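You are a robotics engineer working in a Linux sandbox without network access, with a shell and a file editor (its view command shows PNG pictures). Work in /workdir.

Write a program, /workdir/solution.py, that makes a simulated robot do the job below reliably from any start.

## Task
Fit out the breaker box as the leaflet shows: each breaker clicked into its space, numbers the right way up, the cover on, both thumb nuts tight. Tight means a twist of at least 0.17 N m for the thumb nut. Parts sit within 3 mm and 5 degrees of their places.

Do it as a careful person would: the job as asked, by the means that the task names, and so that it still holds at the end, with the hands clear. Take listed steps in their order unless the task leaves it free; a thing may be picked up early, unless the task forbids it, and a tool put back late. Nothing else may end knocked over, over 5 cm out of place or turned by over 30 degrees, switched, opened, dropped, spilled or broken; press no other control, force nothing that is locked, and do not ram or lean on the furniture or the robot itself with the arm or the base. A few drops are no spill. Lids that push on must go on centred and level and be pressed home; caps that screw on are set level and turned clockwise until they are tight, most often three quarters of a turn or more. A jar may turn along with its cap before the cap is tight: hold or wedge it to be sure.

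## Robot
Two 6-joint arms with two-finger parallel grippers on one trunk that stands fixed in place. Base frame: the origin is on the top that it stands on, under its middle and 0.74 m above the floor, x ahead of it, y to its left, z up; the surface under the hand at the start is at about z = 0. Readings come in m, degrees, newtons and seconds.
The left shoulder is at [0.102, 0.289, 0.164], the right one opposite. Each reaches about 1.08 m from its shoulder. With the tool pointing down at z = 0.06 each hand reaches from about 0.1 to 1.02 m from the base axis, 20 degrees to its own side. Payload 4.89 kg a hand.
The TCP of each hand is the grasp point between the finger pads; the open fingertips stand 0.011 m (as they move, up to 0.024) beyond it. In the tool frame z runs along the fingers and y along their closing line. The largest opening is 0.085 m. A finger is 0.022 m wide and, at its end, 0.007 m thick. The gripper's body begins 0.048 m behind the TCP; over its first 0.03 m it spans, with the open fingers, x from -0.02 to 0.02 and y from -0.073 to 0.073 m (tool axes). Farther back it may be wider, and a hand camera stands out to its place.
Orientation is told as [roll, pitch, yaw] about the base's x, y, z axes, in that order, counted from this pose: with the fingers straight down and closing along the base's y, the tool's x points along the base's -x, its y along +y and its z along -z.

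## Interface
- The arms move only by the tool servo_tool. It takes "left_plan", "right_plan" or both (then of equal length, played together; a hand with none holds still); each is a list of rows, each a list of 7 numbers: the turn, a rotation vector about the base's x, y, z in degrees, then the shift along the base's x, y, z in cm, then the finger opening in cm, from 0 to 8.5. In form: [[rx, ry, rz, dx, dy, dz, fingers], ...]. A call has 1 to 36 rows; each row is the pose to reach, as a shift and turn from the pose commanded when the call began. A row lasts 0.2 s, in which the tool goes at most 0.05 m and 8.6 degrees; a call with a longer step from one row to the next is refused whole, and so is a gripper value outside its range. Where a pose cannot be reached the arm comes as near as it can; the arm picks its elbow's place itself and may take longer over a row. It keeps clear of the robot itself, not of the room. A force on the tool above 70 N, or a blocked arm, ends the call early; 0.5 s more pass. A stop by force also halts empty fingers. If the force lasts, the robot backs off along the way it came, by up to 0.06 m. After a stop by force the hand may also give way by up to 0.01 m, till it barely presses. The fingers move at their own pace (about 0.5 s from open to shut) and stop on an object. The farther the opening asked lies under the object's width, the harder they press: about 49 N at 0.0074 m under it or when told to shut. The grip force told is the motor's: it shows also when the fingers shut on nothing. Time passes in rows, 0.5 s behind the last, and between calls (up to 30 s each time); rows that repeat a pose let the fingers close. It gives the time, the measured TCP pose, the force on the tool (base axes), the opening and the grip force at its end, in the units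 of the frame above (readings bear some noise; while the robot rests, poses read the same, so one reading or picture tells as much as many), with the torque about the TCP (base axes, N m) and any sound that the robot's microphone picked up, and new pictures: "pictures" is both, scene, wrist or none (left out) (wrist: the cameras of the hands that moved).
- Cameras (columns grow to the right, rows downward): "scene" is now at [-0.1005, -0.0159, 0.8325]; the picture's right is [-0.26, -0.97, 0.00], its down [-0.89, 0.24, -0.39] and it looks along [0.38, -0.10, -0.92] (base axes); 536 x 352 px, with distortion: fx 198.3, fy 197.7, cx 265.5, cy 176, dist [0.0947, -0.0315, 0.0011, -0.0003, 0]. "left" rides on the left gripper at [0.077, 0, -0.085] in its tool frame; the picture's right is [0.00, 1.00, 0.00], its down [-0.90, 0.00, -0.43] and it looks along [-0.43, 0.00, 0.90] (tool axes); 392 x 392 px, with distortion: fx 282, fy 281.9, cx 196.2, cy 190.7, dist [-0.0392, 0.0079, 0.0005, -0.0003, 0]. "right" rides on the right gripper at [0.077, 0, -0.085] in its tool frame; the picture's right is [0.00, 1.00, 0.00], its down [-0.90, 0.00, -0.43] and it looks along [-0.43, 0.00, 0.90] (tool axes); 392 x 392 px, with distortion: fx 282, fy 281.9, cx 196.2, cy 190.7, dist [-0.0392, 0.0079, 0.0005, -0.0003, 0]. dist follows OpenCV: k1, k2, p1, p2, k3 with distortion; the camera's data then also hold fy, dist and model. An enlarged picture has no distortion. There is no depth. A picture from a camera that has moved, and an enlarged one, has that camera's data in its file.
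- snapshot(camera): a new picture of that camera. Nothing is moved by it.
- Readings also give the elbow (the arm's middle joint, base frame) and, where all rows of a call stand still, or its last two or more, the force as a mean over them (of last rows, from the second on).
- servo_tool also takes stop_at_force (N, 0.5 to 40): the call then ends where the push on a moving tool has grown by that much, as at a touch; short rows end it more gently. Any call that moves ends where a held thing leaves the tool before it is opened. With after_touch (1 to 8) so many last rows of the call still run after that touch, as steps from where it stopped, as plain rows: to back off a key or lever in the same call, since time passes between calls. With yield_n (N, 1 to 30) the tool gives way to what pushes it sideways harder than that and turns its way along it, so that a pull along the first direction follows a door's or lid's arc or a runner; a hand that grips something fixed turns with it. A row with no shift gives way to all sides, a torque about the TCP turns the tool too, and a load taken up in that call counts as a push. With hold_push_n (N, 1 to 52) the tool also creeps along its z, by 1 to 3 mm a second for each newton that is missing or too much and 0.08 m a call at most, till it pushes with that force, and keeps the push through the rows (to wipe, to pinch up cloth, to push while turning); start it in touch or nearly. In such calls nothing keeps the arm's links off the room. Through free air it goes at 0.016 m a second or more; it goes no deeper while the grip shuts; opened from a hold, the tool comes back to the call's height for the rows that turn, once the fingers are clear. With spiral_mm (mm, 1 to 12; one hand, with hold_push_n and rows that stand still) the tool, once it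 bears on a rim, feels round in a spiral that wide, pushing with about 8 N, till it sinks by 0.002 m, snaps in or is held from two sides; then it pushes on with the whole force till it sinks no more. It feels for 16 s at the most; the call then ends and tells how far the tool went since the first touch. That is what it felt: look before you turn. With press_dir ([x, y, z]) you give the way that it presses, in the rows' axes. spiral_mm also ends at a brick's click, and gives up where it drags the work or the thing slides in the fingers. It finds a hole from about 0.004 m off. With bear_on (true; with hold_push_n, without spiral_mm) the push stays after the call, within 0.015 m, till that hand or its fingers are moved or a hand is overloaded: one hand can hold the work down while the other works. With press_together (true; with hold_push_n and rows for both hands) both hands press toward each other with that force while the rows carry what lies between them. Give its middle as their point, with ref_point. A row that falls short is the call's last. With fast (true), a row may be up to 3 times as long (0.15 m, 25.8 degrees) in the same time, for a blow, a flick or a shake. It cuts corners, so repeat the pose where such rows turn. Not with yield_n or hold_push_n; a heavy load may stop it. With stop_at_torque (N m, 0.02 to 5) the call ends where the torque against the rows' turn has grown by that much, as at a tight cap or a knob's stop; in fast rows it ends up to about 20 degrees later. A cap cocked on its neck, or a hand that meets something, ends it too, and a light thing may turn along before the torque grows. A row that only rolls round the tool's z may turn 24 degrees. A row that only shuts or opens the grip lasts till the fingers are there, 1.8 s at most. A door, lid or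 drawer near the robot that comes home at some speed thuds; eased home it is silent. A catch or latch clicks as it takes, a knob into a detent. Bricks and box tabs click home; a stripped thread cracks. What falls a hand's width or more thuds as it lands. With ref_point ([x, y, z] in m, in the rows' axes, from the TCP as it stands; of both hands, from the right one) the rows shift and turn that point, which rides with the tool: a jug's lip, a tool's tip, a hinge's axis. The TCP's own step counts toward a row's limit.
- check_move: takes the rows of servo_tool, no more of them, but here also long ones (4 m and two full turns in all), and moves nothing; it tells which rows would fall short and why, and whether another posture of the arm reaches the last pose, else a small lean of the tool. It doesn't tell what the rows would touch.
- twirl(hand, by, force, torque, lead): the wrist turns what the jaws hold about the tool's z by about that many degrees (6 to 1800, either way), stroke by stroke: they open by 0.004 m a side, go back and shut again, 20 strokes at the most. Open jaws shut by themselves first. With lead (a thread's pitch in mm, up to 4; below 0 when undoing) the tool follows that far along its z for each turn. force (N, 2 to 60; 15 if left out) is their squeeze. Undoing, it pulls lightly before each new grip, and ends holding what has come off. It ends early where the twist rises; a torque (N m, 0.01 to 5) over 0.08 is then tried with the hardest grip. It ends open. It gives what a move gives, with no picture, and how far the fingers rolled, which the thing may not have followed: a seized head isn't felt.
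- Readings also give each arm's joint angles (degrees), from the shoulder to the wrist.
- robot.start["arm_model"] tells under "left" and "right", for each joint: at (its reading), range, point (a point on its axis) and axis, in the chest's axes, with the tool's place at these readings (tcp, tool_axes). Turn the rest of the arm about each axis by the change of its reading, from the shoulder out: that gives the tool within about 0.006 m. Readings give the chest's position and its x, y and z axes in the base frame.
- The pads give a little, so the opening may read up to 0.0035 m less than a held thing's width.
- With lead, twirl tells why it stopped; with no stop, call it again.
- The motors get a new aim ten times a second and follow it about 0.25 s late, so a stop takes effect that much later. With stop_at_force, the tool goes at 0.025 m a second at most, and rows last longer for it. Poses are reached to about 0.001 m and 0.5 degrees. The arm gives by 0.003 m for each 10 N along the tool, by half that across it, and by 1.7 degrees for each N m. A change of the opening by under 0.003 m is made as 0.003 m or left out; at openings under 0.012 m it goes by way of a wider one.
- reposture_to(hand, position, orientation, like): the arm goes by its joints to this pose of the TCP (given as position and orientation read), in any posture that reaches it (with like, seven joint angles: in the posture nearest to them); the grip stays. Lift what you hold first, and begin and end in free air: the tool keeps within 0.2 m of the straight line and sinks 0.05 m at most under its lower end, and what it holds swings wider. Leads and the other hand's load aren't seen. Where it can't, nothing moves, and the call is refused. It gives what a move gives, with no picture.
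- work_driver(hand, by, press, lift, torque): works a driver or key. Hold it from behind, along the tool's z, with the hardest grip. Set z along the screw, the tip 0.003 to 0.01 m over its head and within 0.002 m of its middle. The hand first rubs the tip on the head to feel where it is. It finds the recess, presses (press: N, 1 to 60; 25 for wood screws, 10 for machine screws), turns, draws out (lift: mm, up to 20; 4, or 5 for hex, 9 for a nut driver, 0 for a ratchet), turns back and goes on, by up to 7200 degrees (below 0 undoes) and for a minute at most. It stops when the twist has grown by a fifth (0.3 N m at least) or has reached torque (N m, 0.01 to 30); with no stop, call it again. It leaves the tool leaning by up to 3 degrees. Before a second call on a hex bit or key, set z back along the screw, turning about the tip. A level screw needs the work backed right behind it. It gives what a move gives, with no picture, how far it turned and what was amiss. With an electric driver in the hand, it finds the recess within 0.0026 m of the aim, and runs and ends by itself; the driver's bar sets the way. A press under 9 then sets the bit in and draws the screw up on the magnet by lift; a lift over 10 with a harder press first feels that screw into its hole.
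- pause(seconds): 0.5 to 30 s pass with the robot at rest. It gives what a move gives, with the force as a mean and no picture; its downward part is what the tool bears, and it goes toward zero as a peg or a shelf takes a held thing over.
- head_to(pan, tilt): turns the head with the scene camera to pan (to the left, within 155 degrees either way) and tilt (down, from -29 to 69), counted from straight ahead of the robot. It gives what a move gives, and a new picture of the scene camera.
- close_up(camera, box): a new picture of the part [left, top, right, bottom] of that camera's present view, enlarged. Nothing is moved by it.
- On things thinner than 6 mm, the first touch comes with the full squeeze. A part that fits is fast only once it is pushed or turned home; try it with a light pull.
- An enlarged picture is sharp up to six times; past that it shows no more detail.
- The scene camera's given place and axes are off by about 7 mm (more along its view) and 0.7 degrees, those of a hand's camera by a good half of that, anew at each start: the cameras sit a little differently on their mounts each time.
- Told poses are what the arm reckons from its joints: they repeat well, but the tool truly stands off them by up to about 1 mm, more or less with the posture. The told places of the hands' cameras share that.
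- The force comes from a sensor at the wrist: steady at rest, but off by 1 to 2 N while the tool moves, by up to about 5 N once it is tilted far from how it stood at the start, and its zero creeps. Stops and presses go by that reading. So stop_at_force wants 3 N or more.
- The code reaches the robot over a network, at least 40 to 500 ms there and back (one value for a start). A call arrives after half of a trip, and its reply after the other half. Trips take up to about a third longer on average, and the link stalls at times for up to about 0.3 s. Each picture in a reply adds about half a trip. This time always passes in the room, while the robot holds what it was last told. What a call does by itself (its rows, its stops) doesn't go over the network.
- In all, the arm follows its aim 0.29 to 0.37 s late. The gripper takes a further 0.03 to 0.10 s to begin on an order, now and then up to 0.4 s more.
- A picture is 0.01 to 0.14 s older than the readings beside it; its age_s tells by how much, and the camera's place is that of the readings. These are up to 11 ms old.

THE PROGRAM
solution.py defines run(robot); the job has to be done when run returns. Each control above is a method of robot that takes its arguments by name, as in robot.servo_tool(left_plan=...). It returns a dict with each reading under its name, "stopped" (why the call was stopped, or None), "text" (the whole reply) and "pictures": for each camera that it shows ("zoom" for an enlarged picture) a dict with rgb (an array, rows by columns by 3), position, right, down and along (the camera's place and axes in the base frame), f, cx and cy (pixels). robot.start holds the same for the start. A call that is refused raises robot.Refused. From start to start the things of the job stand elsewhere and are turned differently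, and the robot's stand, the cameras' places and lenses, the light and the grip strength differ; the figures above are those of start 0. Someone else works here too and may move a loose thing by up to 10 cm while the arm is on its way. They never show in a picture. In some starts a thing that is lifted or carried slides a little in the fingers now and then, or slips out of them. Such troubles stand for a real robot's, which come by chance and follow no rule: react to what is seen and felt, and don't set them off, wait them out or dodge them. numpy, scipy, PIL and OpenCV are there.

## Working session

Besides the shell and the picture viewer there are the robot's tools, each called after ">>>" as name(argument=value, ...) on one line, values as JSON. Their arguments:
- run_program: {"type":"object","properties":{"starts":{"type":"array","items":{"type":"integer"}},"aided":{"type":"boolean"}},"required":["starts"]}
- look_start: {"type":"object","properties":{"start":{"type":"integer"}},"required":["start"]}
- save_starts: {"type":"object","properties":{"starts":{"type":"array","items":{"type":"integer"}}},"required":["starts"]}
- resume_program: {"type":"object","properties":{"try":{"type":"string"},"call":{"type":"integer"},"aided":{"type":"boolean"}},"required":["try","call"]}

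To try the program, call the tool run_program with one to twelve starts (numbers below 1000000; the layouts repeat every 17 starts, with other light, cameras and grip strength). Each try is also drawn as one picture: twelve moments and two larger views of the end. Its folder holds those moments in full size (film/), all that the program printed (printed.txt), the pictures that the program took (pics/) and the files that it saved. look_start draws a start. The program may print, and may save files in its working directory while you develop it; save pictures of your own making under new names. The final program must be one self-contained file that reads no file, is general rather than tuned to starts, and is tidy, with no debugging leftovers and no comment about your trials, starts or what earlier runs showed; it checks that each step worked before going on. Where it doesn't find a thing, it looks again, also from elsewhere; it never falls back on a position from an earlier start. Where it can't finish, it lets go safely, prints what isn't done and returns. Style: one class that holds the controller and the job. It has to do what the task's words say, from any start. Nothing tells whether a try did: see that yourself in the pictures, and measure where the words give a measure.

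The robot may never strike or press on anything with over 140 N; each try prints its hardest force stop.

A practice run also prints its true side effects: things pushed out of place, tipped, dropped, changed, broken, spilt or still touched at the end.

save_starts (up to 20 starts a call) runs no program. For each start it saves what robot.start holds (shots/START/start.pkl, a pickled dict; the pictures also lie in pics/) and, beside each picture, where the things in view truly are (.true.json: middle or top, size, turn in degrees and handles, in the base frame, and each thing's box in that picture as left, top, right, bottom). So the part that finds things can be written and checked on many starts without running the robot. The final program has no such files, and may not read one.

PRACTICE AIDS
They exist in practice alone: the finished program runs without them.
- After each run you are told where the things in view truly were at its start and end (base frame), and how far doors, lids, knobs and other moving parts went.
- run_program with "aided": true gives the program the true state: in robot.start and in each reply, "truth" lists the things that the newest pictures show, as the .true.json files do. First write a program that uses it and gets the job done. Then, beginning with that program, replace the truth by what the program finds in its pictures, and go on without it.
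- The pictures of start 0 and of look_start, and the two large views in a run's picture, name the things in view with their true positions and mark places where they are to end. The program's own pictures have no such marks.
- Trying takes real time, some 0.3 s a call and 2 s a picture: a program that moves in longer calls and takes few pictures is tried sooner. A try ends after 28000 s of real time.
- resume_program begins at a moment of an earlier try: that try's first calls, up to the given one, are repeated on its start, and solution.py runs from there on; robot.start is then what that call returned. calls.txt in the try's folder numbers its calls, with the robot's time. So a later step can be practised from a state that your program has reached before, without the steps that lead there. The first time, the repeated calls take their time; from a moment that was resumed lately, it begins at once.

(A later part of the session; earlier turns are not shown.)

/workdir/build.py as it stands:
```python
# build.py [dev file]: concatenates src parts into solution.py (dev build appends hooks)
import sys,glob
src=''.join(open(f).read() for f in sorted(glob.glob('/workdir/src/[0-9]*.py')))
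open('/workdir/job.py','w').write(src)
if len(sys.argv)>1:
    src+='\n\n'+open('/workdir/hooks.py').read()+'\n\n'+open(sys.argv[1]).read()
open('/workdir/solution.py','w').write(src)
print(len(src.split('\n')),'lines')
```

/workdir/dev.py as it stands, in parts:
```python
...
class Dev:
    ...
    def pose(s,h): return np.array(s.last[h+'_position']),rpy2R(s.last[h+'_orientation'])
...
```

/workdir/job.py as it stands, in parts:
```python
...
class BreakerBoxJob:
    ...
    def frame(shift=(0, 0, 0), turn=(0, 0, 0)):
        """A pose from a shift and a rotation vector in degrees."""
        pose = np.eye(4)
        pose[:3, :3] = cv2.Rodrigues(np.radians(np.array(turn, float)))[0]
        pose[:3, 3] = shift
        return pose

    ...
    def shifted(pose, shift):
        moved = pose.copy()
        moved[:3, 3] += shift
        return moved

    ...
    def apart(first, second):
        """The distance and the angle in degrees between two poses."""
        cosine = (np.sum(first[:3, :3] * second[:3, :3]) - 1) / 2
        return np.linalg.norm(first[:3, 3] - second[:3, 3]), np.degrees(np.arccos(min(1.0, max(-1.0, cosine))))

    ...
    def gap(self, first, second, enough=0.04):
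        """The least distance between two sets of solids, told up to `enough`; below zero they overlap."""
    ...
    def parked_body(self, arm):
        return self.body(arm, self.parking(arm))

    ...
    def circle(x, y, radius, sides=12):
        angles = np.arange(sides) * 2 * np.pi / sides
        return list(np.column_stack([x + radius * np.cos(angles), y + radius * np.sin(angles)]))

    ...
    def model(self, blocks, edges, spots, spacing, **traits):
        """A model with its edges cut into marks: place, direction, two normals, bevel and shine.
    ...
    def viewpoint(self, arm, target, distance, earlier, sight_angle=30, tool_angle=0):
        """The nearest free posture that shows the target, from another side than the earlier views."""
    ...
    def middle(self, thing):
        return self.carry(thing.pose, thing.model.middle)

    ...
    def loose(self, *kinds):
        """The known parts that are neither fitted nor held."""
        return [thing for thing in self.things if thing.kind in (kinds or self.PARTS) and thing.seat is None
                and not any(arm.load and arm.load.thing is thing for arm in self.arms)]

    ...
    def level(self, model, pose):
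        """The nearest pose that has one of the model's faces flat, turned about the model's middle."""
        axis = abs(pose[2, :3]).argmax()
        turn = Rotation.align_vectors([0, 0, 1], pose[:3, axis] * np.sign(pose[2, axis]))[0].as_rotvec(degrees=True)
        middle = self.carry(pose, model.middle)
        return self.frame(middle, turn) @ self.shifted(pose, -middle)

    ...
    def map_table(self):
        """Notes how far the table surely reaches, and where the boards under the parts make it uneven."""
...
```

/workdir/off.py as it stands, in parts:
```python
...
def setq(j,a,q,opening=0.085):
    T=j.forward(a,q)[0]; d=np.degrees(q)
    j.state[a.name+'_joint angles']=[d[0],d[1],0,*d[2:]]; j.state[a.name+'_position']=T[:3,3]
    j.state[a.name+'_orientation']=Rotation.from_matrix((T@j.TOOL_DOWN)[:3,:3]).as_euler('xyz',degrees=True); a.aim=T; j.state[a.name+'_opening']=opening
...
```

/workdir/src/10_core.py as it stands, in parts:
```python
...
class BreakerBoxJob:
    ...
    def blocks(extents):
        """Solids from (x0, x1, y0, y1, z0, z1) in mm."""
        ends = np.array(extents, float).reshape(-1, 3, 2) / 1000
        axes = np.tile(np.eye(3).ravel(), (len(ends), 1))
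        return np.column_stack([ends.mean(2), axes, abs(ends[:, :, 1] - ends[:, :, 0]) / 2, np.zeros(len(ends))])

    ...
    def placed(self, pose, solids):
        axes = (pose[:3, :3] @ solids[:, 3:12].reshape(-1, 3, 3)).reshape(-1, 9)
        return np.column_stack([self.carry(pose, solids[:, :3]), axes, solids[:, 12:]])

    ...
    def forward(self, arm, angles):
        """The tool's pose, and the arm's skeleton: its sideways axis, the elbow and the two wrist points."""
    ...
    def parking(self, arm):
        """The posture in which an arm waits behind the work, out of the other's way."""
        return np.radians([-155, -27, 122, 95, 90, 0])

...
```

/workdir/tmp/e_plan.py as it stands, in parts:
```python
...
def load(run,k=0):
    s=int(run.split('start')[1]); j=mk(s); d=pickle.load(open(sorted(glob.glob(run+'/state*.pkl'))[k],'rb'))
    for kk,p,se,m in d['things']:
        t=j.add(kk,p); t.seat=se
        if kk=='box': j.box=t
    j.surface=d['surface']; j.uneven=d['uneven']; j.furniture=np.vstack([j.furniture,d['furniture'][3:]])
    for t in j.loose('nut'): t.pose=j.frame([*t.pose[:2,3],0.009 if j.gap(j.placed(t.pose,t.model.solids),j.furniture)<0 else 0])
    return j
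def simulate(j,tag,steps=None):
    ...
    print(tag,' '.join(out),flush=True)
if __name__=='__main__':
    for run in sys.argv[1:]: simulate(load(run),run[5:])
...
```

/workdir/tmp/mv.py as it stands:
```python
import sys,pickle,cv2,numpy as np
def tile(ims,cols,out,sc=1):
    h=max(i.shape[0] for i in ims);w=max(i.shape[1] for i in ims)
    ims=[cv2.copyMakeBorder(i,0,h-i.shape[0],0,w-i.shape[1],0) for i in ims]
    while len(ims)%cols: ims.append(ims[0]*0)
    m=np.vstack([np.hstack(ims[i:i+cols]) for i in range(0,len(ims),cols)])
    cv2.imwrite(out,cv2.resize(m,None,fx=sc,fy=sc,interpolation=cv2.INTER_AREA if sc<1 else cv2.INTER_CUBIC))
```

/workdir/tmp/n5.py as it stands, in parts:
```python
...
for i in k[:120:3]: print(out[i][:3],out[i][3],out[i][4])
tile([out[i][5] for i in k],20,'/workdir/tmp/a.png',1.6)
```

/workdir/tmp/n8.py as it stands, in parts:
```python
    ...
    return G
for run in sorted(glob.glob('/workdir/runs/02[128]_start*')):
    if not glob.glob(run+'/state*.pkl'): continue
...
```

```bash
cd /workdir; export PYTHONPATH=$PYTHONPATH:/workdir/tmp OMP_NUM_THREADS=1; cat > tmp/n9.py <<'E'
from e_plan import *
import sys
def looks(j,arm,target,dist,count,**w):
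    for a in j.arms: setq(j,a,j.parking(a))
    V=[]
    for _ in range(count):
        q=j.viewpoint(arm,np.array(target),dist,V,**w)
        if q is not None: setq(j,arm,q); V.append(Record(camera=arm,holder=j.forward(arm,q)[0]))
    return len(V)
for run in sys.argv[1:]:
    out=[]
    for end in (-120,60):
        j=load(run); j.furniture[0]=j.blocks([(500, 900, -700, end, 400, 520)])[0]; keep=j.things; j.things=[t for t in keep if t.kind in('box','leaflet')]
        r=[looks(j,a,j.box.pose[:3,3]+[0,0,0.02],0.29,5,sight_angle=15,tool_angle=55) for a in j.arms]
        j.things=keep; c=j.loose('cover')[0]; size=np.linalg.norm(c.model.solids[:,12:14],axis=1).max()
        r+=[looks(j,j.arms[1],j.middle(c),0.17+1.1*size,2)]+[looks(j,a,j.box.pose[:3,3]+[0,0,0.069],0.17+1.1*size,2) for a in j.arms]
        out.append(r)
    print(run[-12:],out,flush=True)
E
(timeout 570 python tmp/n9.py runs/028_start2{12,13,14,15,16,17,22} runs/022_start3{7,8} > tmp/p1.txt 2>&1 &  timeout 570 python tmp/n9.py runs/028_start21{8,9} runs/028_start22{0,1,3} runs/022_start4{0,1} runs/022_start39 > tmp/p2.txt 2>&1; wait); cat tmp/p1.txt tmp/p2.txt
```

```text
028_start212 [[5, 5, 2, 2, 2], [5, 5, 2, 2, 2]]
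028_start213 [[5, 5, 2, 2, 2], [5, 5, 2, 2, 2]]
028_start214 [[5, 5, 2, 2, 2], [5, 5, 2, 2, 2]]
028_start215 [[5, 5, 2, 2, 2], [5, 5, 2, 2, 2]]
028_start216 [[5, 5, 2, 2, 2], [5, 5, 2, 2, 2]]
028_start217 [[5, 5, 2, 2, 2], [5, 5, 2, 2, 2]]
028_start222 [[5, 5, 2, 2, 2], [5, 5, 2, 2, 2]]
/022_start37 [[5, 5, 2, 2, 2], [5, 5, 2, 2, 2]]
/022_start38 [[5, 5, 2, 2, 2], [5, 5, 2, 2, 2]]
028_start218 [[5, 5, 2, 2, 2], [5, 5, 2, 2, 2]]
028_start219 [[5, 5, 2, 2, 2], [5, 5, 2, 2, 2]]
028_start220 [[5, 5, 2, 2, 2], [5, 5, 2, 2, 2]]
028_start221 [[5, 5, 2, 2, 2], [5, 5, 2, 2, 2]]
028_start223 [[5, 5, 2, 2, 2], [5, 5, 2, 2, 2]]
/022_start40 [[5, 5, 2, 2, 2], [5, 5, 2, 2, 2]]
/022_start41 [[5, 5, 2, 2, 2], [5, 5, 2, 2, 2]]
/022_start39 [[5, 5, 2, 2, 2], [5, 5, 2, 2, 2]]
```

```bash
cd /workdir; cat > tmp/n10.py <<'E'
import json,numpy as np,cv2,pickle,glob
from off import *
ims=[]
runs={}
for r in sorted(glob.glob('/workdir/runs/02[128]_start*')):
    if glob.glob(r+'/state*.pkl'): runs[int(r.split('start')[1])%17]=r
from e_plan import load
for s in range(17):
    j=load(runs[s]); im=np.full((330,520,3),255,np.uint8)
    P=lambda p:(int(260-p[1]*400),int(290-p[0]*400))
    for a in j.arms: cv2.circle(im,P(a.base),int(0.065*400),(0,0,0))
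    cv2.circle(im,P((0,0)),20,(0,0,0))
    for S in [j.furniture[3:],*j.uneven]+[j.placed(t.pose,t.model.solids) for t in j.things if t.kind!='leaflet']:
        for so in S:
            c=np.array(list(itertools.product((-1,1),repeat=3)))*so[12:15]@so[3:12].reshape(3,3).T+so[:3]
            cv2.polylines(im,[cv2.convexHull(np.array([P(x) for x in c]))],True,(200,120,0) if so[2]<0.005 else (0,0,200))
    cv2.putText(im,str(s),(5,15),0,0.6,(0,0,0)); ims.append(im[60:])
tile(ims,4,'/workdir/tmp/a.png')
E
PYTHONPATH=$PYTHONPATH:/workdir/tmp:/workdir python tmp/n10.py
```

```text
(no output)
```

View /workdir/tmp/a.png

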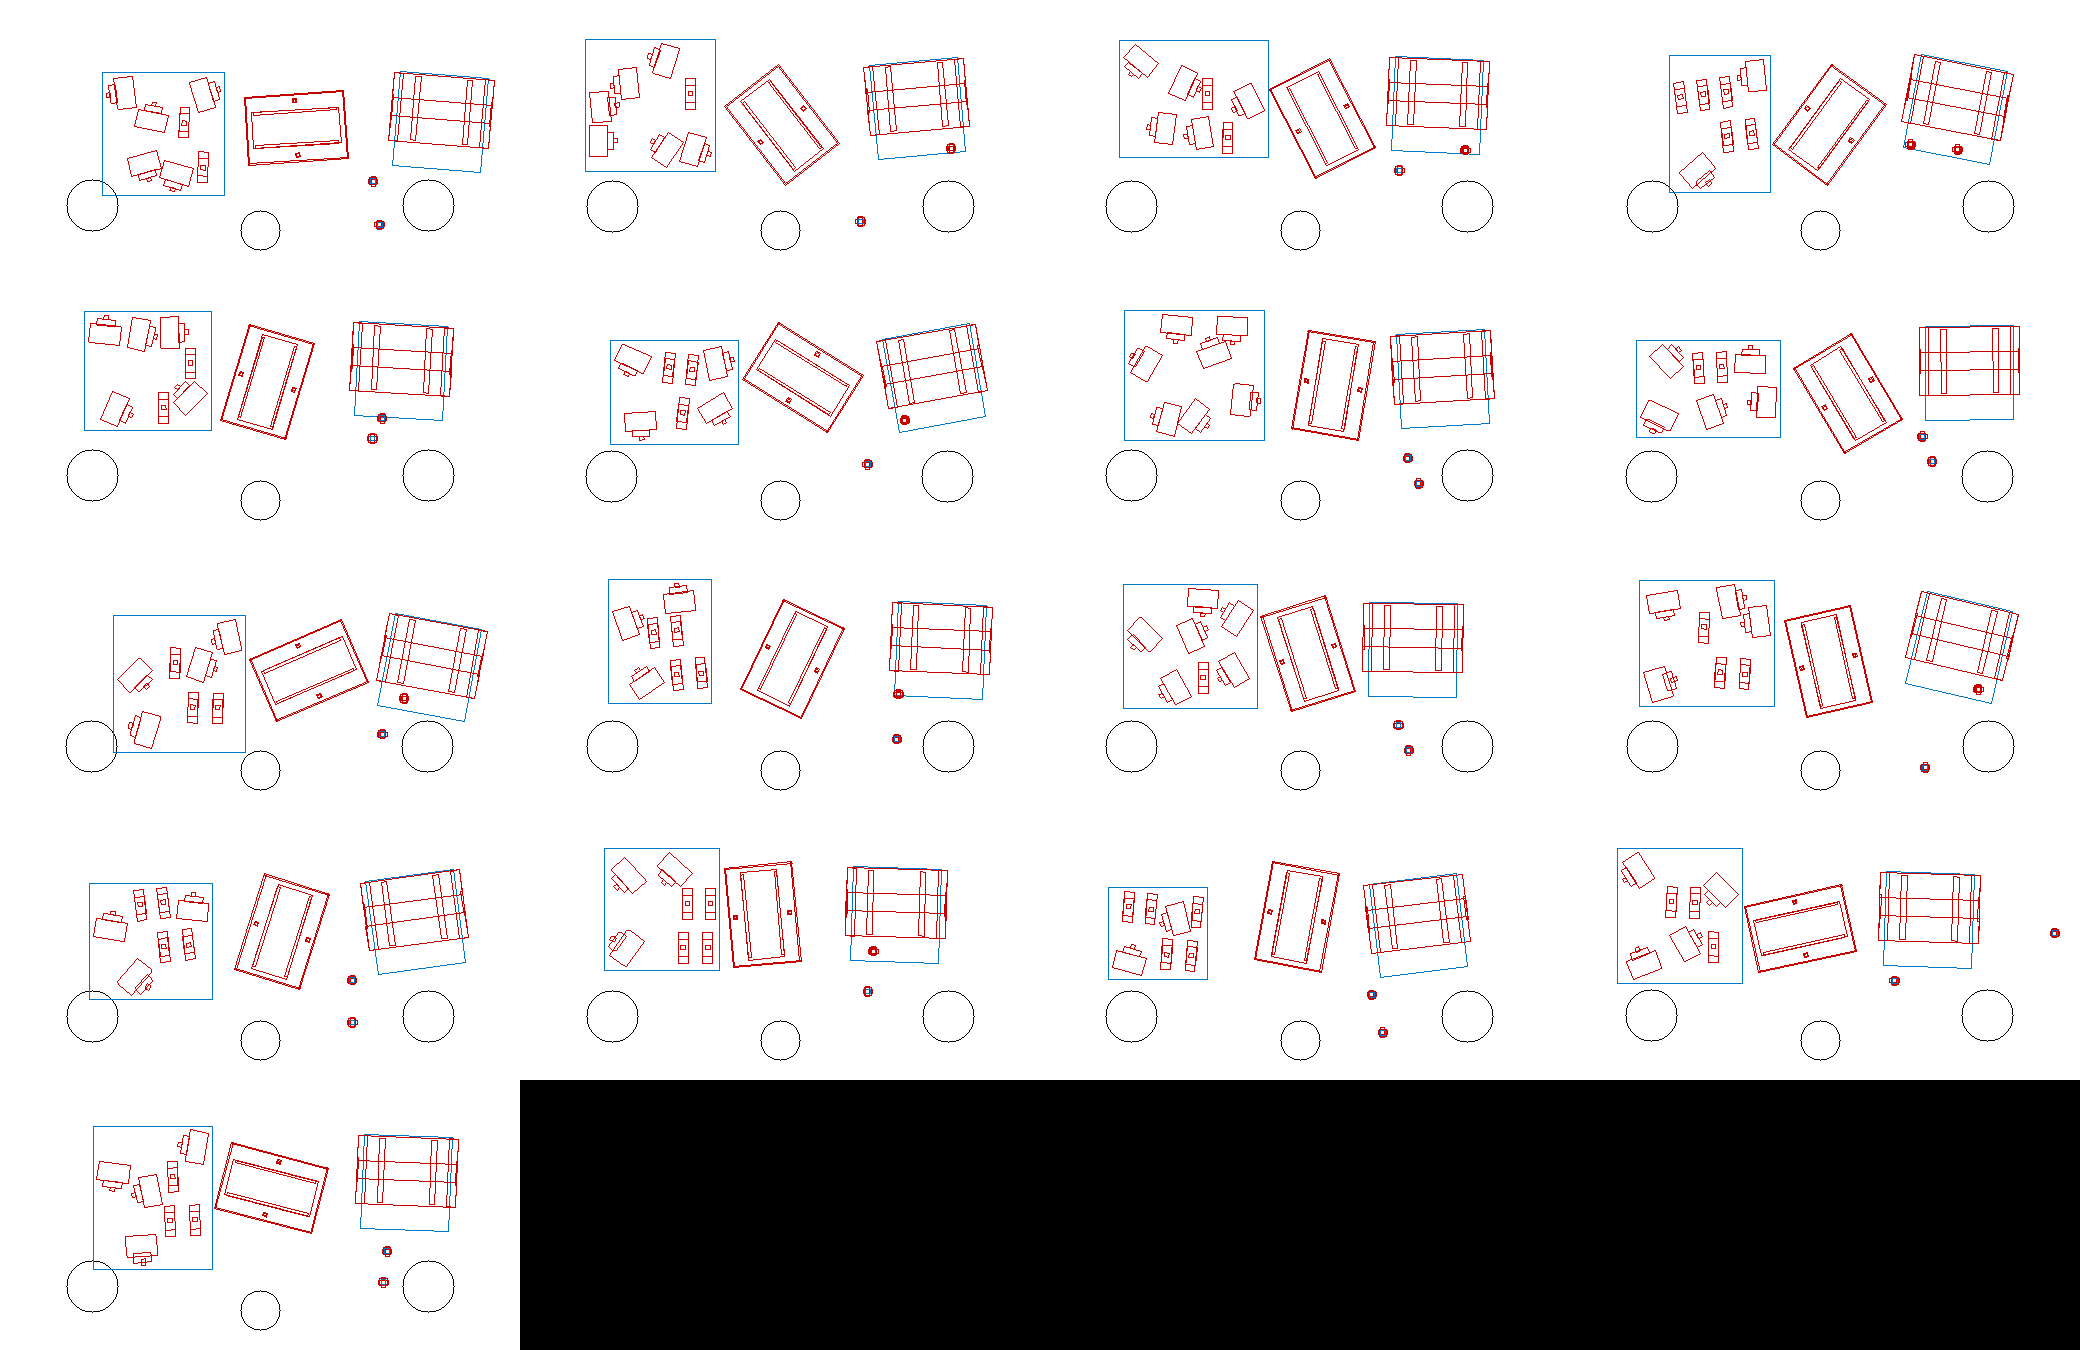

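```bash
cd /workdir; cp -r src tmp/src_v6; python build.py; awk 'length>120' solution.py | wc -l; cp solution.py tmp/solution_029.py; cat > tmp/n11.py <<'E'
from e_plan import *
import sys
runs={}
for r in sorted(glob.glob('/workdir/runs/02[128]_start*')):
    if glob.glob(r+'/state*.pkl') and 'start219' not in r: runs[int(r.split('start')[1])%17]=r
def synth(seed):
    rng=np.random.default_rng(seed); j=load(runs[seed%17])
    for t in j.things: t.pose=j.level(t.model,t.pose) if t.kind in j.BREAKERS and j.apart(t.pose,j.level(t.model,t.pose))[1]<6 else t.pose
    robot=np.vstack([j.mast,*(j.parked_body(a)[:1] for a in j.arms)])
    for t in [j.box]+j.loose(*j.BREAKERS,'nut'):
        if t.kind in j.BREAKERS and t.pose[2,2]>0.9: continue
        for _ in range(200):
            m=j.middle(t); d=np.r_[rng.normal(0,0.025,2),0]; turn=rng.uniform(-180,180) if t is not j.box else rng.uniform(-30,30)
            p=j.frame(m+d,(0,0,turn))@j.shifted(t.pose,-m)
            if t.kind=='nut': p[2,3]=0; p[2,3]=0.009 if j.gap(j.placed(p,t.model.solids),j.furniture)<0 else 0
            S=j.placed(p,t.model.solids); O=np.vstack([j.placed(o.pose,o.model.solids) for o in j.things if o is not t])
            if j.gap(S,O)>0.006 and j.gap(S,robot)>0.04 and j.gap(S,j.furniture)>-0.001: t.pose=p; break
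    j.uneven=[]; j.furniture=j.furniture[:3]; j.map_table()
    return j
if __name__=='__main__':
    for seed in range(*map(int,sys.argv[1:])):
        t0=time.time()
        try: simulate(synth(seed),'%d/%d'%(seed,seed%17))
        except Exception as e: print(seed,'EXC',repr(e),flush=True)
E
mkdir -p tmp/frozen; cp job.py tmp/frozen/job.py; PYTHONPATH=$PYTHONPATH:/workdir/tmp OMP_NUM_THREADS=1 nohup nice -n 10 python tmp/n11.py 0 85 > tmp/synth1.txt 2>&1 &
```

```text
1838 lines
0
```

>>> run_program(starts=[219,300,301,302,303,304,305,306,307,308,309,310])

```text
start 219: the program ran to its end; ended at 1222 s after 389 calls; force stops 0; side effects: none; picture: runs/030_start219/film.png
truly, at the start (base frame, m): breaker box middle [0.278, 0.049, 0.034], turned -77.0 degrees; slotted steel cover middle [0.333, -0.274, 0.036], turned -92.0 degrees; ground-fault breaker middle [0.232, 0.265, 0.044], turned -91.0 degrees; single breaker middle [0.417, 0.464, 0.018], turned 35.0 degrees; ground-fault breaker middle [0.345, 0.371, 0.044], turned -91.0 degrees; single breaker middle [0.367, 0.257, 0.021], turned 158.0 degrees; single breaker middle [0.245, 0.326, 0.021], turned -2.0 degrees; ground-fault breaker middle [0.343, 0.313, 0.044], turned -91.0 degrees; thumb nut middle [0.15, -0.188, 0.008], turned 109.0 degrees; thumb nut middle [0.215, -0.333, 0.017], turned -120.0 degrees; cover board middle [0.303, -0.274, 0.012], turned -92.0 degrees; work light cord middle [0.819, -0.336, 0.052]; leaflet middle [0.551, 0.051, 0.133], turned -91.0 degrees
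truly, at the end (base frame, m): breaker box middle [0.277, 0.049, 0.034], turned -78.0 degrees; slotted steel cover middle [0.276, 0.049, 0.07], turned -78.0 degrees; ground-fault breaker middle [0.279, 0.037, 0.046], turned -78.0 degrees; single breaker middle [0.285, 0.012, 0.046], turned -77.0 degrees; double breaker middle [0.271, 0.074, 0.046], turned -77.0 degrees; ground-fault breaker middle [0.258, 0.136, 0.046], turned -78.0 degrees; single breaker middle [0.29, -0.013, 0.046], turned -78.0 degrees; single breaker middle [0.263, 0.111, 0.046], turned -78.0 degrees; ground-fault breaker middle [0.296, -0.038, 0.046], turned -78.0 degrees; thumb nut middle [0.343, 0.064, 0.067], turned 100.0 degrees; thumb nut middle [0.21, 0.035, 0.067], turned -83.0 degrees
Trouble: the left arm doesn't reach the single that way.
Trouble: the right arm has no free way.
Done: the breakers have clicked in, the cover is on and both nuts are tight.

start 300: the program ran to its end; ended at 1359 s after 438 calls; force stops 0; side effects: none; picture: runs/030_start300/film.png
truly, at the start (base frame, m): breaker box middle [0.272, -0.022, 0.034], turned -167.0 degrees; slotted steel cover middle [0.336, -0.356, 0.036], turned -103.0 degrees; ground-fault breaker middle [0.241, 0.187, 0.044], turned -93.0 degrees; single breaker middle [0.409, 0.39, 0.018], turned 87.0 degrees; ground-fault breaker middle [0.357, 0.29, 0.044], turned -93.0 degrees; single breaker middle [0.371, 0.164, 0.021], turned -83.0 degrees; single breaker middle [0.244, 0.249, 0.044], turned -93.0 degrees; ground-fault breaker middle [0.424, 0.217, 0.018], turned -3.0 degrees; thumb nut middle [0.007, -0.266, 0.008], turned -26.0 degrees; thumb nut middle [0.201, -0.395, 0.017], turned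 -163.0 degrees; leaflet middle [0.56, -0.05, 0.133], turned -90.0 degrees; cover board middle [0.307, -0.349, 0.012], turned -103.0 degrees; breaker board middle [0.3, 0.264, 0.005], turned -93.0 degrees
truly, at the end (base frame, m): breaker box middle [0.272, -0.022, 0.034], turned -167.0 degrees; slotted steel cover middle [0.271, -0.022, 0.07], turned -167.0 degrees; ground-fault breaker middle [0.259, -0.025, 0.046], turned -167.0 degrees; single breaker middle [0.21, -0.036, 0.046], turned -167.0 degrees; double breaker middle [0.296, -0.016, 0.046], turned -167.0 degrees; ground-fault breaker middle [0.358, -0.002, 0.046], turned -167.0 degrees; single breaker middle [0.235, -0.03, 0.046], turned -167.0 degrees; single breaker middle [0.334, -0.008, 0.046], turned -167.0 degrees; ground-fault breaker middle [0.185, -0.042, 0.046], turned -167.0 degrees; thumb nut middle [0.287, -0.088, 0.067], turned -22.0 degrees; thumb nut middle [0.256, 0.044, 0.067], turned -143.0 degrees
Trouble: the double has slipped out.
Done: the breakers have clicked in, the cover is on and both nuts are tight.

start 301: the program ran to its end; ended at 2064 s after 693 calls; force stops 0; side effects: none; picture: runs/030_start301/film.png
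truly, at the start (base frame, m): breaker box middle [0.271, -0.056, 0.034], turned 162.0 degrees; slotted steel cover middle [0.324, -0.387, 0.036], turned -83.0 degrees; ground-fault breaker middle [0.239, 0.178, 0.044], turned -84.0 degrees; single breaker middle [0.288, 0.37, 0.021], turned 96.0 degrees; ground-fault breaker middle [0.337, 0.299, 0.044], turned -84.0 degrees; single breaker middle [0.334, 0.166, 0.021], turned -86.0 degrees; single breaker middle [0.233, 0.24, 0.044], turned -84.0 degrees; ground-fault breaker middle [0.343, 0.241, 0.044], turned -84.0 degrees; thumb nut middle [0.15, -0.231, 0.008], turned 57.0 degrees; thumb nut middle [0.044, -0.231, 0.008], turned -119.0 degrees; leaflet middle [0.544, -0.053, 0.133], turned -90.0 degrees; cover board middle [0.294, -0.391, 0.012], turned -83.0 degrees; work light cord middle [0.819, -0.436, 0.052]; breaker board middle [0.286, 0.264, 0.005], turned -84.0 degrees
truly, at the end (base frame, m): breaker box middle [0.27, -0.056, 0.034], turned 162.0 degrees; slotted steel cover middle [0.271, -0.056, 0.07], turned 162.0 degrees; ground-fault breaker middle [0.258, -0.052, 0.046], turned 162.0 degrees; single breaker middle [0.21, -0.037, 0.046], turned 162.0 degrees; double breaker middle [0.294, -0.064, 0.046], turned 162.0 degrees; ground-fault breaker middle [0.355, -0.083, 0.046], turned 162.0 degrees; single breaker middle [0.234, -0.044, 0.046], turned 162.0 degrees; single breaker middle [0.331, -0.075, 0.046], turned 163.0 degrees; ground-fault breaker middle [0.186, -0.029, 0.046], turned 162.0 degrees; thumb nut middle [0.291, 0.009, 0.067], turned 4.0 degrees; thumb nut middle [0.25, -0.121, 0.067], turned -93.0 degrees
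Trouble: the double has slipped out.
Trouble: the single has slipped out.
Trouble: the nut has slipped out.
Trouble: the nut doesn't go into its place.
Trouble: the nut doesn't go into its place.
Trouble: the nut doesn't go into its place.
Trouble: the nut doesn't go into its place.
Trouble: the nut has slipped out.
Done: the breakers have clicked in, the cover is on and both nuts are tight.

start 302: the program ran to its end; ended at 1118 s after 344 calls; force stops 0; side effects: none; picture: runs/030_start302/film.png
truly, at the start (base frame, m): breaker box middle [0.313, 0.043, 0.034], turned 5.0 degrees; slotted steel cover middle [0.343, -0.291, 0.036], turned -91.0 degrees; ground-fault breaker middle [0.23, 0.18, 0.044], turned -90.0 degrees; single breaker middle [0.403, 0.387, 0.018], turned 43.0 degrees; ground-fault breaker middle [0.417, 0.271, 0.018], turned 0.0 degrees; single breaker middle [0.34, 0.174, 0.044], turned -90.0 degrees; single breaker middle [0.23, 0.242, 0.044], turned -90.0 degrees; ground-fault breaker middle [0.34, 0.231, 0.044], turned -90.0 degrees; thumb nut middle [0.123, -0.221, 0.008], turned -31.0 degrees; thumb nut middle [0.221, -0.232, 0.017], turned -8.0 degrees; leaflet middle [0.56, -0.05, 0.133], turned -90.0 degrees; cover board middle [0.313, -0.29, 0.012], turned -91.0 degrees; breaker board middle [0.285, 0.26, 0.005], turned -90.0 degrees
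truly, at the end (base frame, m): breaker box middle [0.312, 0.043, 0.034], turned 6.0 degrees; slotted steel cover middle [0.312, 0.043, 0.07], turned 5.0 degrees; ground-fault breaker middle [0.325, 0.044, 0.046], turned 6.0 degrees; single breaker middle [0.375, 0.049, 0.046], turned 6.0 degrees; double breaker middle [0.287, 0.04, 0.046], turned 5.0 degrees; ground-fault breaker middle [0.401, 0.051, 0.046], turned 6.0 degrees; single breaker middle [0.35, 0.046, 0.046], turned 5.0 degrees; single breaker middle [0.249, 0.037, 0.046], turned 5.0 degrees; ground-fault breaker middle [0.224, 0.034, 0.046], turned 5.0 degrees; thumb nut middle [0.319, -0.025, 0.067], turned -15.0 degrees; thumb nut middle [0.305, 0.11, 0.067], turned 179.0 degrees
Done: the breakers have clicked in, the cover is on and both nuts are tight.

start 303: the program ran to its end; ended at 1101 s after 379 calls; force stops 0; side effects: none; picture: runs/030_start303/film.png
truly, at the start (base frame, m): breaker box middle [0.308, 0.008, 0.034], turned 169.0 degrees; slotted steel cover middle [0.316, -0.293, 0.036], turned -83.0 degrees; ground-fault breaker middle [0.21, 0.271, 0.044], turned -94.0 degrees; single breaker middle [0.332, 0.428, 0.044], turned -94.0 degrees; double breaker middle [0.205, 0.424, 0.034], turned 55.0 degrees; ground-fault breaker middle [0.328, 0.372, 0.044], turned -94.0 degrees; single breaker middle [0.319, 0.257, 0.044], turned -94.0 degrees; single breaker middle [0.215, 0.333, 0.044], turned -94.0 degrees; ground-fault breaker middle [0.3, 0.316, 0.021], turned 129.0 degrees; thumb nut middle [0.113, -0.18, 0.008], turned 154.0 degrees; thumb nut middle [0.018, -0.206, 0.008], turned 38.0 degrees; leaflet middle [0.56, 0.05, 0.133], turned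 -90.0 degrees; breaker board middle [0.271, 0.347, 0.005], turned -94.0 degrees
truly, at the end (base frame, m): breaker box middle [0.308, 0.008, 0.034], turned 169.0 degrees; slotted steel cover middle [0.308, 0.008, 0.07], turned 169.0 degrees; ground-fault breaker middle [0.295, 0.011, 0.046], turned 169.0 degrees; single breaker middle [0.27, 0.015, 0.046], turned 169.0 degrees; double breaker middle [0.332, 0.003, 0.046], turned 169.0 degrees; ground-fault breaker middle [0.395, -0.008, 0.046], turned 169.0 degrees; single breaker middle [0.37, -0.004, 0.046], turned 169.0 degrees; single breaker middle [0.245, 0.02, 0.046], turned 169.0 degrees; ground-fault breaker middle [0.22, 0.025, 0.046], turned 169.0 degrees; thumb nut middle [0.295, -0.059, 0.067], turned 177.0 degrees; thumb nut middle [0.32, 0.075, 0.067], turned 87.0 degrees
Done: the breakers have clicked in, the cover is on and both nuts are tight.

start 304: the program ran to its end; ended at 1287 s after 413 calls; force stops 0; side effects: none; picture: runs/030_start304/film.png
truly, at the start (base frame, m): breaker box middle [0.278, 0.049, 0.034], turned -77.0 degrees; slotted steel cover middle [0.333, -0.274, 0.036], turned -92.0 degrees; ground-fault breaker middle [0.232, 0.265, 0.044], turned -91.0 degrees; single breaker middle [0.417, 0.464, 0.018], turned 35.0 degrees; ground-fault breaker middle [0.345, 0.371, 0.044], turned -91.0 degrees; single breaker middle [0.367, 0.257, 0.021], turned 158.0 degrees; single breaker middle [0.245, 0.326, 0.021], turned -2.0 degrees; ground-fault breaker middle [0.343, 0.313, 0.044], turned -91.0 degrees; thumb nut middle [0.15, -0.188, 0.008], turned 109.0 degrees; thumb nut middle [0.215, -0.333, 0.017], turned -120.0 degrees; cover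 board middle [0.303, -0.274, 0.012], turned -92.0 degrees; breaker board middle [0.289, 0.344, 0.005], turned -91.0 degrees; work light cord middle [0.819, -0.336, 0.052]; leaflet middle [0.551, 0.051, 0.133], turned -91.0 degrees
truly, at the end (base frame, m): breaker box middle [0.277, 0.049, 0.034], turned -78.0 degrees; slotted steel cover middle [0.276, 0.05, 0.07], turned -78.0 degrees; ground-fault breaker middle [0.28, 0.037, 0.046], turned -78.0 degrees; single breaker middle [0.285, 0.012, 0.046], turned -77.0 degrees; double breaker middle [0.272, 0.074, 0.046], turned -78.0 degrees; ground-fault breaker middle [0.296, -0.038, 0.046], turned -77.0 degrees; single breaker middle [0.291, -0.013, 0.046], turned -77.0 degrees; single breaker middle [0.263, 0.111, 0.046], turned -77.0 degrees; ground-fault breaker middle [0.258, 0.136, 0.046], turned -77.0 degrees; thumb nut middle [0.343, 0.064, 0.067], turned 73.0 degrees; thumb nut middle [0.211, 0.035, 0.067], turned -85.0 degrees
Trouble: the single has slipped out.
Trouble: the single has slipped out.
Done: the breakers have clicked in, the cover is on and both nuts are tight.

start 305: the program ran to its end; ended at 1307 s after 501 calls; force stops 0; side effects: none; picture: runs/030_start305/film.png
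truly, at the start (base frame, m): breaker box middle [0.304, -0.029, 0.034], turned -105.0 degrees; slotted steel cover middle [0.347, -0.369, 0.036], turned -92.0 degrees; ground-fault breaker middle [0.225, 0.163, 0.044], turned -88.0 degrees; single breaker middle [0.332, 0.367, 0.019], turned 92.0 degrees; double breaker middle [0.149, 0.295, 0.03], turned -178.0 degrees; ground-fault breaker middle [0.295, 0.286, 0.021], turned 144.0 degrees; single breaker middle [0.41, 0.17, 0.018], turned 2.0 degrees; single breaker middle [0.222, 0.225, 0.044], turned -88.0 degrees; ground-fault breaker middle [0.333, 0.218, 0.044], turned -88.0 degrees; thumb nut middle [0.147, -0.319, 0.008], turned -102.0 degrees; leaflet middle [0.56, -0.05, 0.133], turned -90.0 degrees; breaker board middle [0.277, 0.245, 0.005], turned -88.0 degrees
truly, at the end (base frame, m): breaker box middle [0.303, -0.029, 0.034], turned -105.0 degrees; slotted steel cover middle [0.304, -0.029, 0.07], turned -105.0 degrees; ground-fault breaker middle [0.3, -0.041, 0.046], turned -105.0 degrees; single breaker middle [0.287, -0.09, 0.046], turned -105.0 degrees; double breaker middle [0.31, -0.005, 0.046], turned -105.0 degrees; ground-fault breaker middle [0.28, -0.115, 0.046], turned -105.0 degrees; single breaker middle [0.293, -0.066, 0.046], turned -105.0 degrees; single breaker middle [0.32, 0.032, 0.046], turned -105.0 degrees; ground-fault breaker middle [0.327, 0.057, 0.046], turned -105.0 degrees; thumb nut middle [0.238, -0.011, 0.067], turned 107.0 degrees; thumb nut middle [0.369, -0.047, 0.067], turned -79.0 degrees
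Trouble: the right arm doesn't reach the nut that way.
Trouble: the right arm doesn't reach the nut that way.
Trouble: the right arm doesn't reach the nut that way.
Trouble: the right arm doesn't reach the nut that way.
Trouble: the right arm fell short of its aim.
Trouble: the right arm doesn't reach the nut that way.
Done: the breakers have clicked in, the cover is on and both nuts are tight.

start 306: the program ran to its end; ended at 1279 s after 432 calls; force stops 0; side effects: none; picture: runs/030_start306/film.png
truly, at the start (base frame, m): breaker box middle [0.256, -0.09, 0.034], turned -87.0 degrees; slotted steel cover middle [0.298, -0.455, 0.036], turned -95.0 degrees; ground-fault breaker middle [0.156, 0.144, 0.044], turned -93.0 degrees; single breaker middle [0.343, 0.349, 0.017], turned 55.0 degrees; double breaker middle [0.156, 0.287, 0.034], turned 166.0 degrees; ground-fault breaker middle [0.285, 0.269, 0.021], turned 39.0 degrees; single breaker middle [0.341, 0.132, 0.018], turned -3.0 degrees; single breaker middle [0.132, 0.212, 0.021], turned 140.0 degrees; ground-fault breaker middle [0.269, 0.189, 0.044], turned -93.0 degrees; thumb nut middle [0.122, -0.283, 0.008], turned 161.0 degrees; leaflet middle [0.51, -0.1, 0.133], turned -90.0 degrees
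truly, at the end (base frame, m): breaker box middle [0.255, -0.089, 0.034], turned -86.0 degrees; slotted steel cover middle [0.255, -0.09, 0.07], turned -86.0 degrees; ground-fault breaker middle [0.256, -0.102, 0.046], turned -86.0 degrees; single breaker middle [0.259, -0.153, 0.046], turned -87.0 degrees; double breaker middle [0.254, -0.064, 0.046], turned -86.0 degrees; ground-fault breaker middle [0.261, -0.178, 0.046], turned -86.0 degrees; single breaker middle [0.258, -0.127, 0.046], turned -86.0 degrees; single breaker middle [0.252, -0.026, 0.046], turned -87.0 degrees; ground-fault breaker middle [0.25, -0.001, 0.046], turned -87.0 degrees; thumb nut middle [0.323, -0.085, 0.067], turned 166.0 degrees; thumb nut middle [0.188, -0.094, 0.067], turned 136.0 degrees
Trouble: the right arm has no free way.
Trouble: the right arm has no free way.
Trouble: the right arm has no free way.
Done: the breakers have clicked in, the cover is on and both nuts are tight.

start 307: the program ran to its end; ended at 1198 s after 425 calls; force stops 0; side effects: none; picture: runs/030_start307/film.png
truly, at the start (base frame, m): breaker box middle [0.262, -0.005, 0.034], turned 38.0 degrees; slotted steel cover middle [0.334, -0.343, 0.036], turned -85.0 degrees; ground-fault breaker middle [0.199, 0.206, 0.021], turned -108.0 degrees; single breaker middle [0.309, 0.437, 0.018], turned 95.0 degrees; double breaker middle [0.223, 0.441, 0.026], turned 90.0 degrees; ground-fault breaker middle [0.366, 0.389, 0.021], turned 84.0 degrees; single breaker middle [0.34, 0.224, 0.044], turned -90.0 degrees; single breaker middle [0.207, 0.291, 0.021], turned 120.0 degrees; ground-fault breaker middle [0.427, 0.296, 0.017], turned 0.0 degrees; thumb nut middle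 [0.022, -0.204, 0.008], turned 52.0 degrees; thumb nut middle [0.2, -0.424, 0.017], turned 146.0 degrees; leaflet middle [0.56, 0.0, 0.133], turned -90.0 degrees
truly, at the end (base frame, m): breaker box middle [0.261, -0.005, 0.034], turned 37.0 degrees; slotted steel cover middle [0.261, -0.005, 0.07], turned 37.0 degrees; ground-fault breaker middle [0.332, 0.048, 0.046], turned 37.0 degrees; single breaker middle [0.292, 0.018, 0.046], turned 37.0 degrees; double breaker middle [0.241, -0.021, 0.046], turned 37.0 degrees; ground-fault breaker middle [0.19, -0.059, 0.046], turned 37.0 degrees; single breaker middle [0.211, -0.044, 0.046], turned 37.0 degrees; single breaker middle [0.312, 0.033, 0.046], turned 37.0 degrees; ground-fault breaker middle [0.271, 0.002, 0.046], turned 37.0 degrees; thumb nut middle [0.22, 0.049, 0.067], turned -82.0 degrees; thumb nut middle [0.302, -0.059, 0.067], turned -154.0 degrees
Done: the breakers have clicked in, the cover is on and both nuts are tight.

start 308: the program ran to its end; ended at 1463 s after 520 calls; force stops 1, the hardest at 70 N; side effects: none; picture: runs/030_start308/film.png
truly, at the start (base frame, m): breaker box middle [0.278, -0.056, 0.034], turned -153.0 degrees; slotted steel cover middle [0.342, -0.345, 0.036], turned -92.0 degrees; ground-fault breaker middle [0.23, 0.18, 0.044], turned -90.0 degrees; single breaker middle [0.413, 0.404, 0.012], turned -73.0 degrees; double breaker middle [0.255, 0.348, 0.034], turned 90.0 degrees; ground-fault breaker middle [0.362, 0.281, 0.021], turned -72.0 degrees; single breaker middle [0.316, 0.138, 0.019], turned -90.0 degrees; single breaker middle [0.24, 0.255, 0.021], turned 106.0 degrees; ground-fault breaker middle [0.34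, 0.231, 0.044], turned -90.0 degrees; thumb nut middle [0.15, -0.249, 0.008], turned 6.0 degrees; thumb nut middle [0.198, -0.41, 0.017], turned 160.0 degrees; leaflet middle [0.546, 0.0, 0.133], turned -90.0 degrees; cover board middle [0.312, -0.344, 0.012], turned -92.0 degrees
truly, at the end (base frame, m): breaker box middle [0.277, -0.056, 0.034], turned -152.0 degrees; slotted steel cover middle [0.277, -0.056, 0.07], turned -152.0 degrees; ground-fault breaker middle [0.356, -0.015, 0.046], turned -153.0 degrees; single breaker middle [0.221, -0.086, 0.046], turned -152.0 degrees; double breaker middle [0.3, -0.044, 0.046], turned -152.0 degrees; ground-fault breaker middle [0.198, -0.097, 0.046], turned -152.0 degrees; single breaker middle [0.333, -0.027, 0.046], turned -152.0 degrees; single breaker middle [0.243, -0.074, 0.046], turned -152.0 degrees; ground-fault breaker middle [0.266, -0.062, 0.046], turned -152.0 degrees; thumb nut middle [0.308, -0.116, 0.067], turned 9.0 degrees; thumb nut middle [0.246, 0.004, 0.067], turned 151.0 degrees
Trouble: the double has slipped out.
Trouble: the double has slipped out.
Trouble: the single has slipped out.
Trouble: the single has been moved.
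Trouble: the single can't be set down there as it sits in the fingers.
Done: the breakers have clicked in, the cover is on and both nuts are tight.

start 309: the program ran to its end; ended at 1044 s after 319 calls; force stops 0; side effects: none; picture: runs/030_start309/film.png
truly, at the start (base frame, m): breaker box middle [0.264, -0.023, 0.034], turned 144.0 degrees; slotted steel cover middle [0.331, -0.344, 0.036], turned -101.0 degrees; ground-fault breaker middle [0.24, 0.171, 0.044], turned -84.0 degrees; single breaker middle [0.331, 0.348, 0.044], turned -84.0 degrees; ground-fault breaker middle [0.337, 0.291, 0.044], turned -84.0 degrees; single breaker middle [0.384, 0.172, 0.021], turned -74.0 degrees; single breaker middle [0.233, 0.232, 0.044], turned -84.0 degrees; ground-fault breaker middle [0.344, 0.234, 0.044], turned -84.0 degrees; thumb nut middle [0.211, -0.225, 0.017], turned 149.0 degrees; thumb nut middle [0.199, -0.342, 0.017], turned -32.0 degrees; leaflet middle [0.56, -0.05, 0.133], turned -90.0 degrees; cover board middle [0.302, -0.338, 0.012], turned -101.0 degrees; work light cord middle [0.819, -0.436, 0.052]; breaker board middle [0.286, 0.257, 0.005], turned -84.0 degrees
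truly, at the end (base frame, m): breaker box middle [0.263, -0.023, 0.034], turned 144.0 degrees; slotted steel cover middle [0.262, -0.023, 0.07], turned 144.0 degrees; ground-fault breaker middle [0.334, -0.076, 0.046], turned 144.0 degrees; single breaker middle [0.232, -0.001, 0.046], turned 144.0 degrees; double breaker middle [0.283, -0.038, 0.046], turned 144.0 degrees; ground-fault breaker middle [0.253, -0.016, 0.046], turned 144.0 degrees; single breaker middle [0.212, 0.014, 0.046], turned 144.0 degrees; single breaker middle [0.314, -0.061, 0.046], turned 144.0 degrees; ground-fault breaker middle [0.191, 0.029, 0.046], turned 144.0 degrees; thumb nut middle [0.223, -0.078, 0.067], turned 158.0 degrees; thumb nut middle [0.303, 0.031, 0.067], turned -140.0 degrees
Done: the breakers have clicked in, the cover is on and both nuts are tight.

start 310: the program ran to its end; ended at 2135 s after 709 calls; force stops 0; side effects: none; picture: runs/030_start310/film.png
truly, at the start (base frame, m): breaker box middle [0.294, -0.018, 0.034], turned -17.0 degrees; slotted steel cover middle [0.35, -0.355, 0.036], turned -94.0 degrees; ground-fault breaker middle [0.262, 0.184, 0.021], turned 44.0 degrees; single breaker middle [0.426, 0.385, 0.016], turned 35.0 degrees; double breaker middle [0.223, 0.352, 0.034], turned 101.0 degrees; ground-fault breaker middle [0.412, 0.291, 0.018], turned 0.0 degrees; single breaker middle [0.34, 0.174, 0.044], turned -90.0 degrees; single breaker middle [0.23, 0.242, 0.044], turned -90.0 degrees; ground-fault breaker middle [0.417, 0.214, 0.018], turned 0.0 degrees; thumb nut middle [0.153, -0.281, 0.008], turned 57.0 degrees; thumb nut middle [0.197, -0.304, 0.011], turned 21.0 degrees; leaflet middle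 [0.56, -0.05, 0.133], turned -90.0 degrees; breaker board middle [0.285, 0.26, 0.005], turned -90.0 degrees
truly, at the end (base frame, m): breaker box middle [0.294, -0.018, 0.034], turned -17.0 degrees; slotted steel cover middle [0.35, -0.355, 0.036], turned -94.0 degrees; ground-fault breaker middle [0.306, -0.022, 0.046], turned -16.0 degrees; single breaker middle [0.426, 0.386, 0.016], turned 35.0 degrees; double breaker middle [0.27, -0.011, 0.046], turned -17.0 degrees; ground-fault breaker middle [0.209, 0.008, 0.046], turned -17.0 degrees; single breaker middle [0.233, 0.0, 0.046], turned -17.0 degrees; single breaker middle [0.33, -0.029, 0.046], turned -17.0 degrees; ground-fault breaker middle [0.379, -0.044, 0.046], turned -16.0 degrees; thumb nut middle [0.153, -0.281, 0.008], turned 57.0 degrees; thumb nut middle [0.197, -0.304, 0.011], turned 21.0 degrees
Trouble: the double has been moved.
Trouble: a finger met something on its way to the double.
Trouble: a finger met something on its way to the ground-fault.
Trouble: the ground-fault has been moved.
Trouble: a finger met something on its way to the ground-fault.
Trouble: the ground-fault has been moved.
Trouble: the ground-fault has been moved.
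Trouble: the ground-fault has been moved.
Trouble: the ground-fault has been moved.
Trouble: the ground-fault has been moved.
Trouble: the ground-fault has been moved.
Trouble: the single has been moved.
Trouble: the single has been moved.
Trouble: the single has been moved.
Trouble: the single has been moved.
Stopped, as no single is to be seen. Not done: the single breaker in space 6, the cover, the upper nut, the lower nut.
```

```bash
cd /workdir; cat tmp/pp.py; ls runs/030_start310 runs/030_start310/pics | head -40; wc -l tmp/synth1.txt; grep -c NONE tmp/synth1.txt; grep "NONE\|EXC\|!carry\|!hover" tmp/synth1.txt | sed 's/(w[0-9]* / (/g' | cut -c1-400
```

```text
# pp.py out cols scale run call...   (pictures of a plain run by call number)
import sys,glob,cv2,numpy as np
out,cols,sc=sys.argv[1],int(sys.argv[2]),float(sys.argv[3]); ims=[]
for a in sys.argv[4:]:
    if '_' in a:
        run=a; C=[int(l.split()[0]) for l in open('/workdir/runs/%s/calls.txt'%run) if l.split()[3]=='close_up']
        P=sorted(glob.glob('/workdir/runs/%s/pics/*_zoom.png'%run),key=lambda f:int(f.split('/')[-1].split('_')[0])); assert len(P)==len(C); continue
    im=cv2.imread(P[C.index(int(a))]); im=cv2.resize(im,None,fx=sc*392/im.shape[0],fy=sc*392/im.shape[0],interpolation=cv2.INTER_CUBIC); im=(255*(im/255.)**0.75).astype(np.uint8)
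    cv2.putText(im,run[9:]+':'+a,(3,14),0,0.5,(0,255,255),1); ims.append(im)
h=max(i.shape[0] for i in ims);w=max(i.shape[1] for i in ims)
ims=[cv2.copyMakeBorder(i,0,h-i.shape[0],0,w-i.shape[1],0) for i in ims]
while len(ims)%cols: ims.append(ims[0]*0)
cv2.imwrite(out,np.vstack([np.hstack(ims[i:i+cols]) for i in range(0,len(ims),cols)]))
runs/030_start310:
calls.txt
film
film.png
pics
printed.txt
solution.py

runs/030_start310/pics:
000_left.json
000_left.png
000_right.json
000_right.png
000_scene.json
000_scene.png
003_scene.json
003_scene.png
008_zoom.json
008_zoom.png
009_zoom.json
009_zoom.png
012_zoom.json
012_zoom.png
014_zoom.json
014_zoom.png
017_zoom.json
017_zoom.png
019_zoom.json
019_zoom.png
022_zoom.json
022_zoom.png
030_zoom.json
030_zoom.png
032_zoom.json
032_zoom.png
035_zoom.json
035_zoom.png
037_zoom.json
037_zoom.png
041_zoom.json
85 tmp/synth1.txt
0
```

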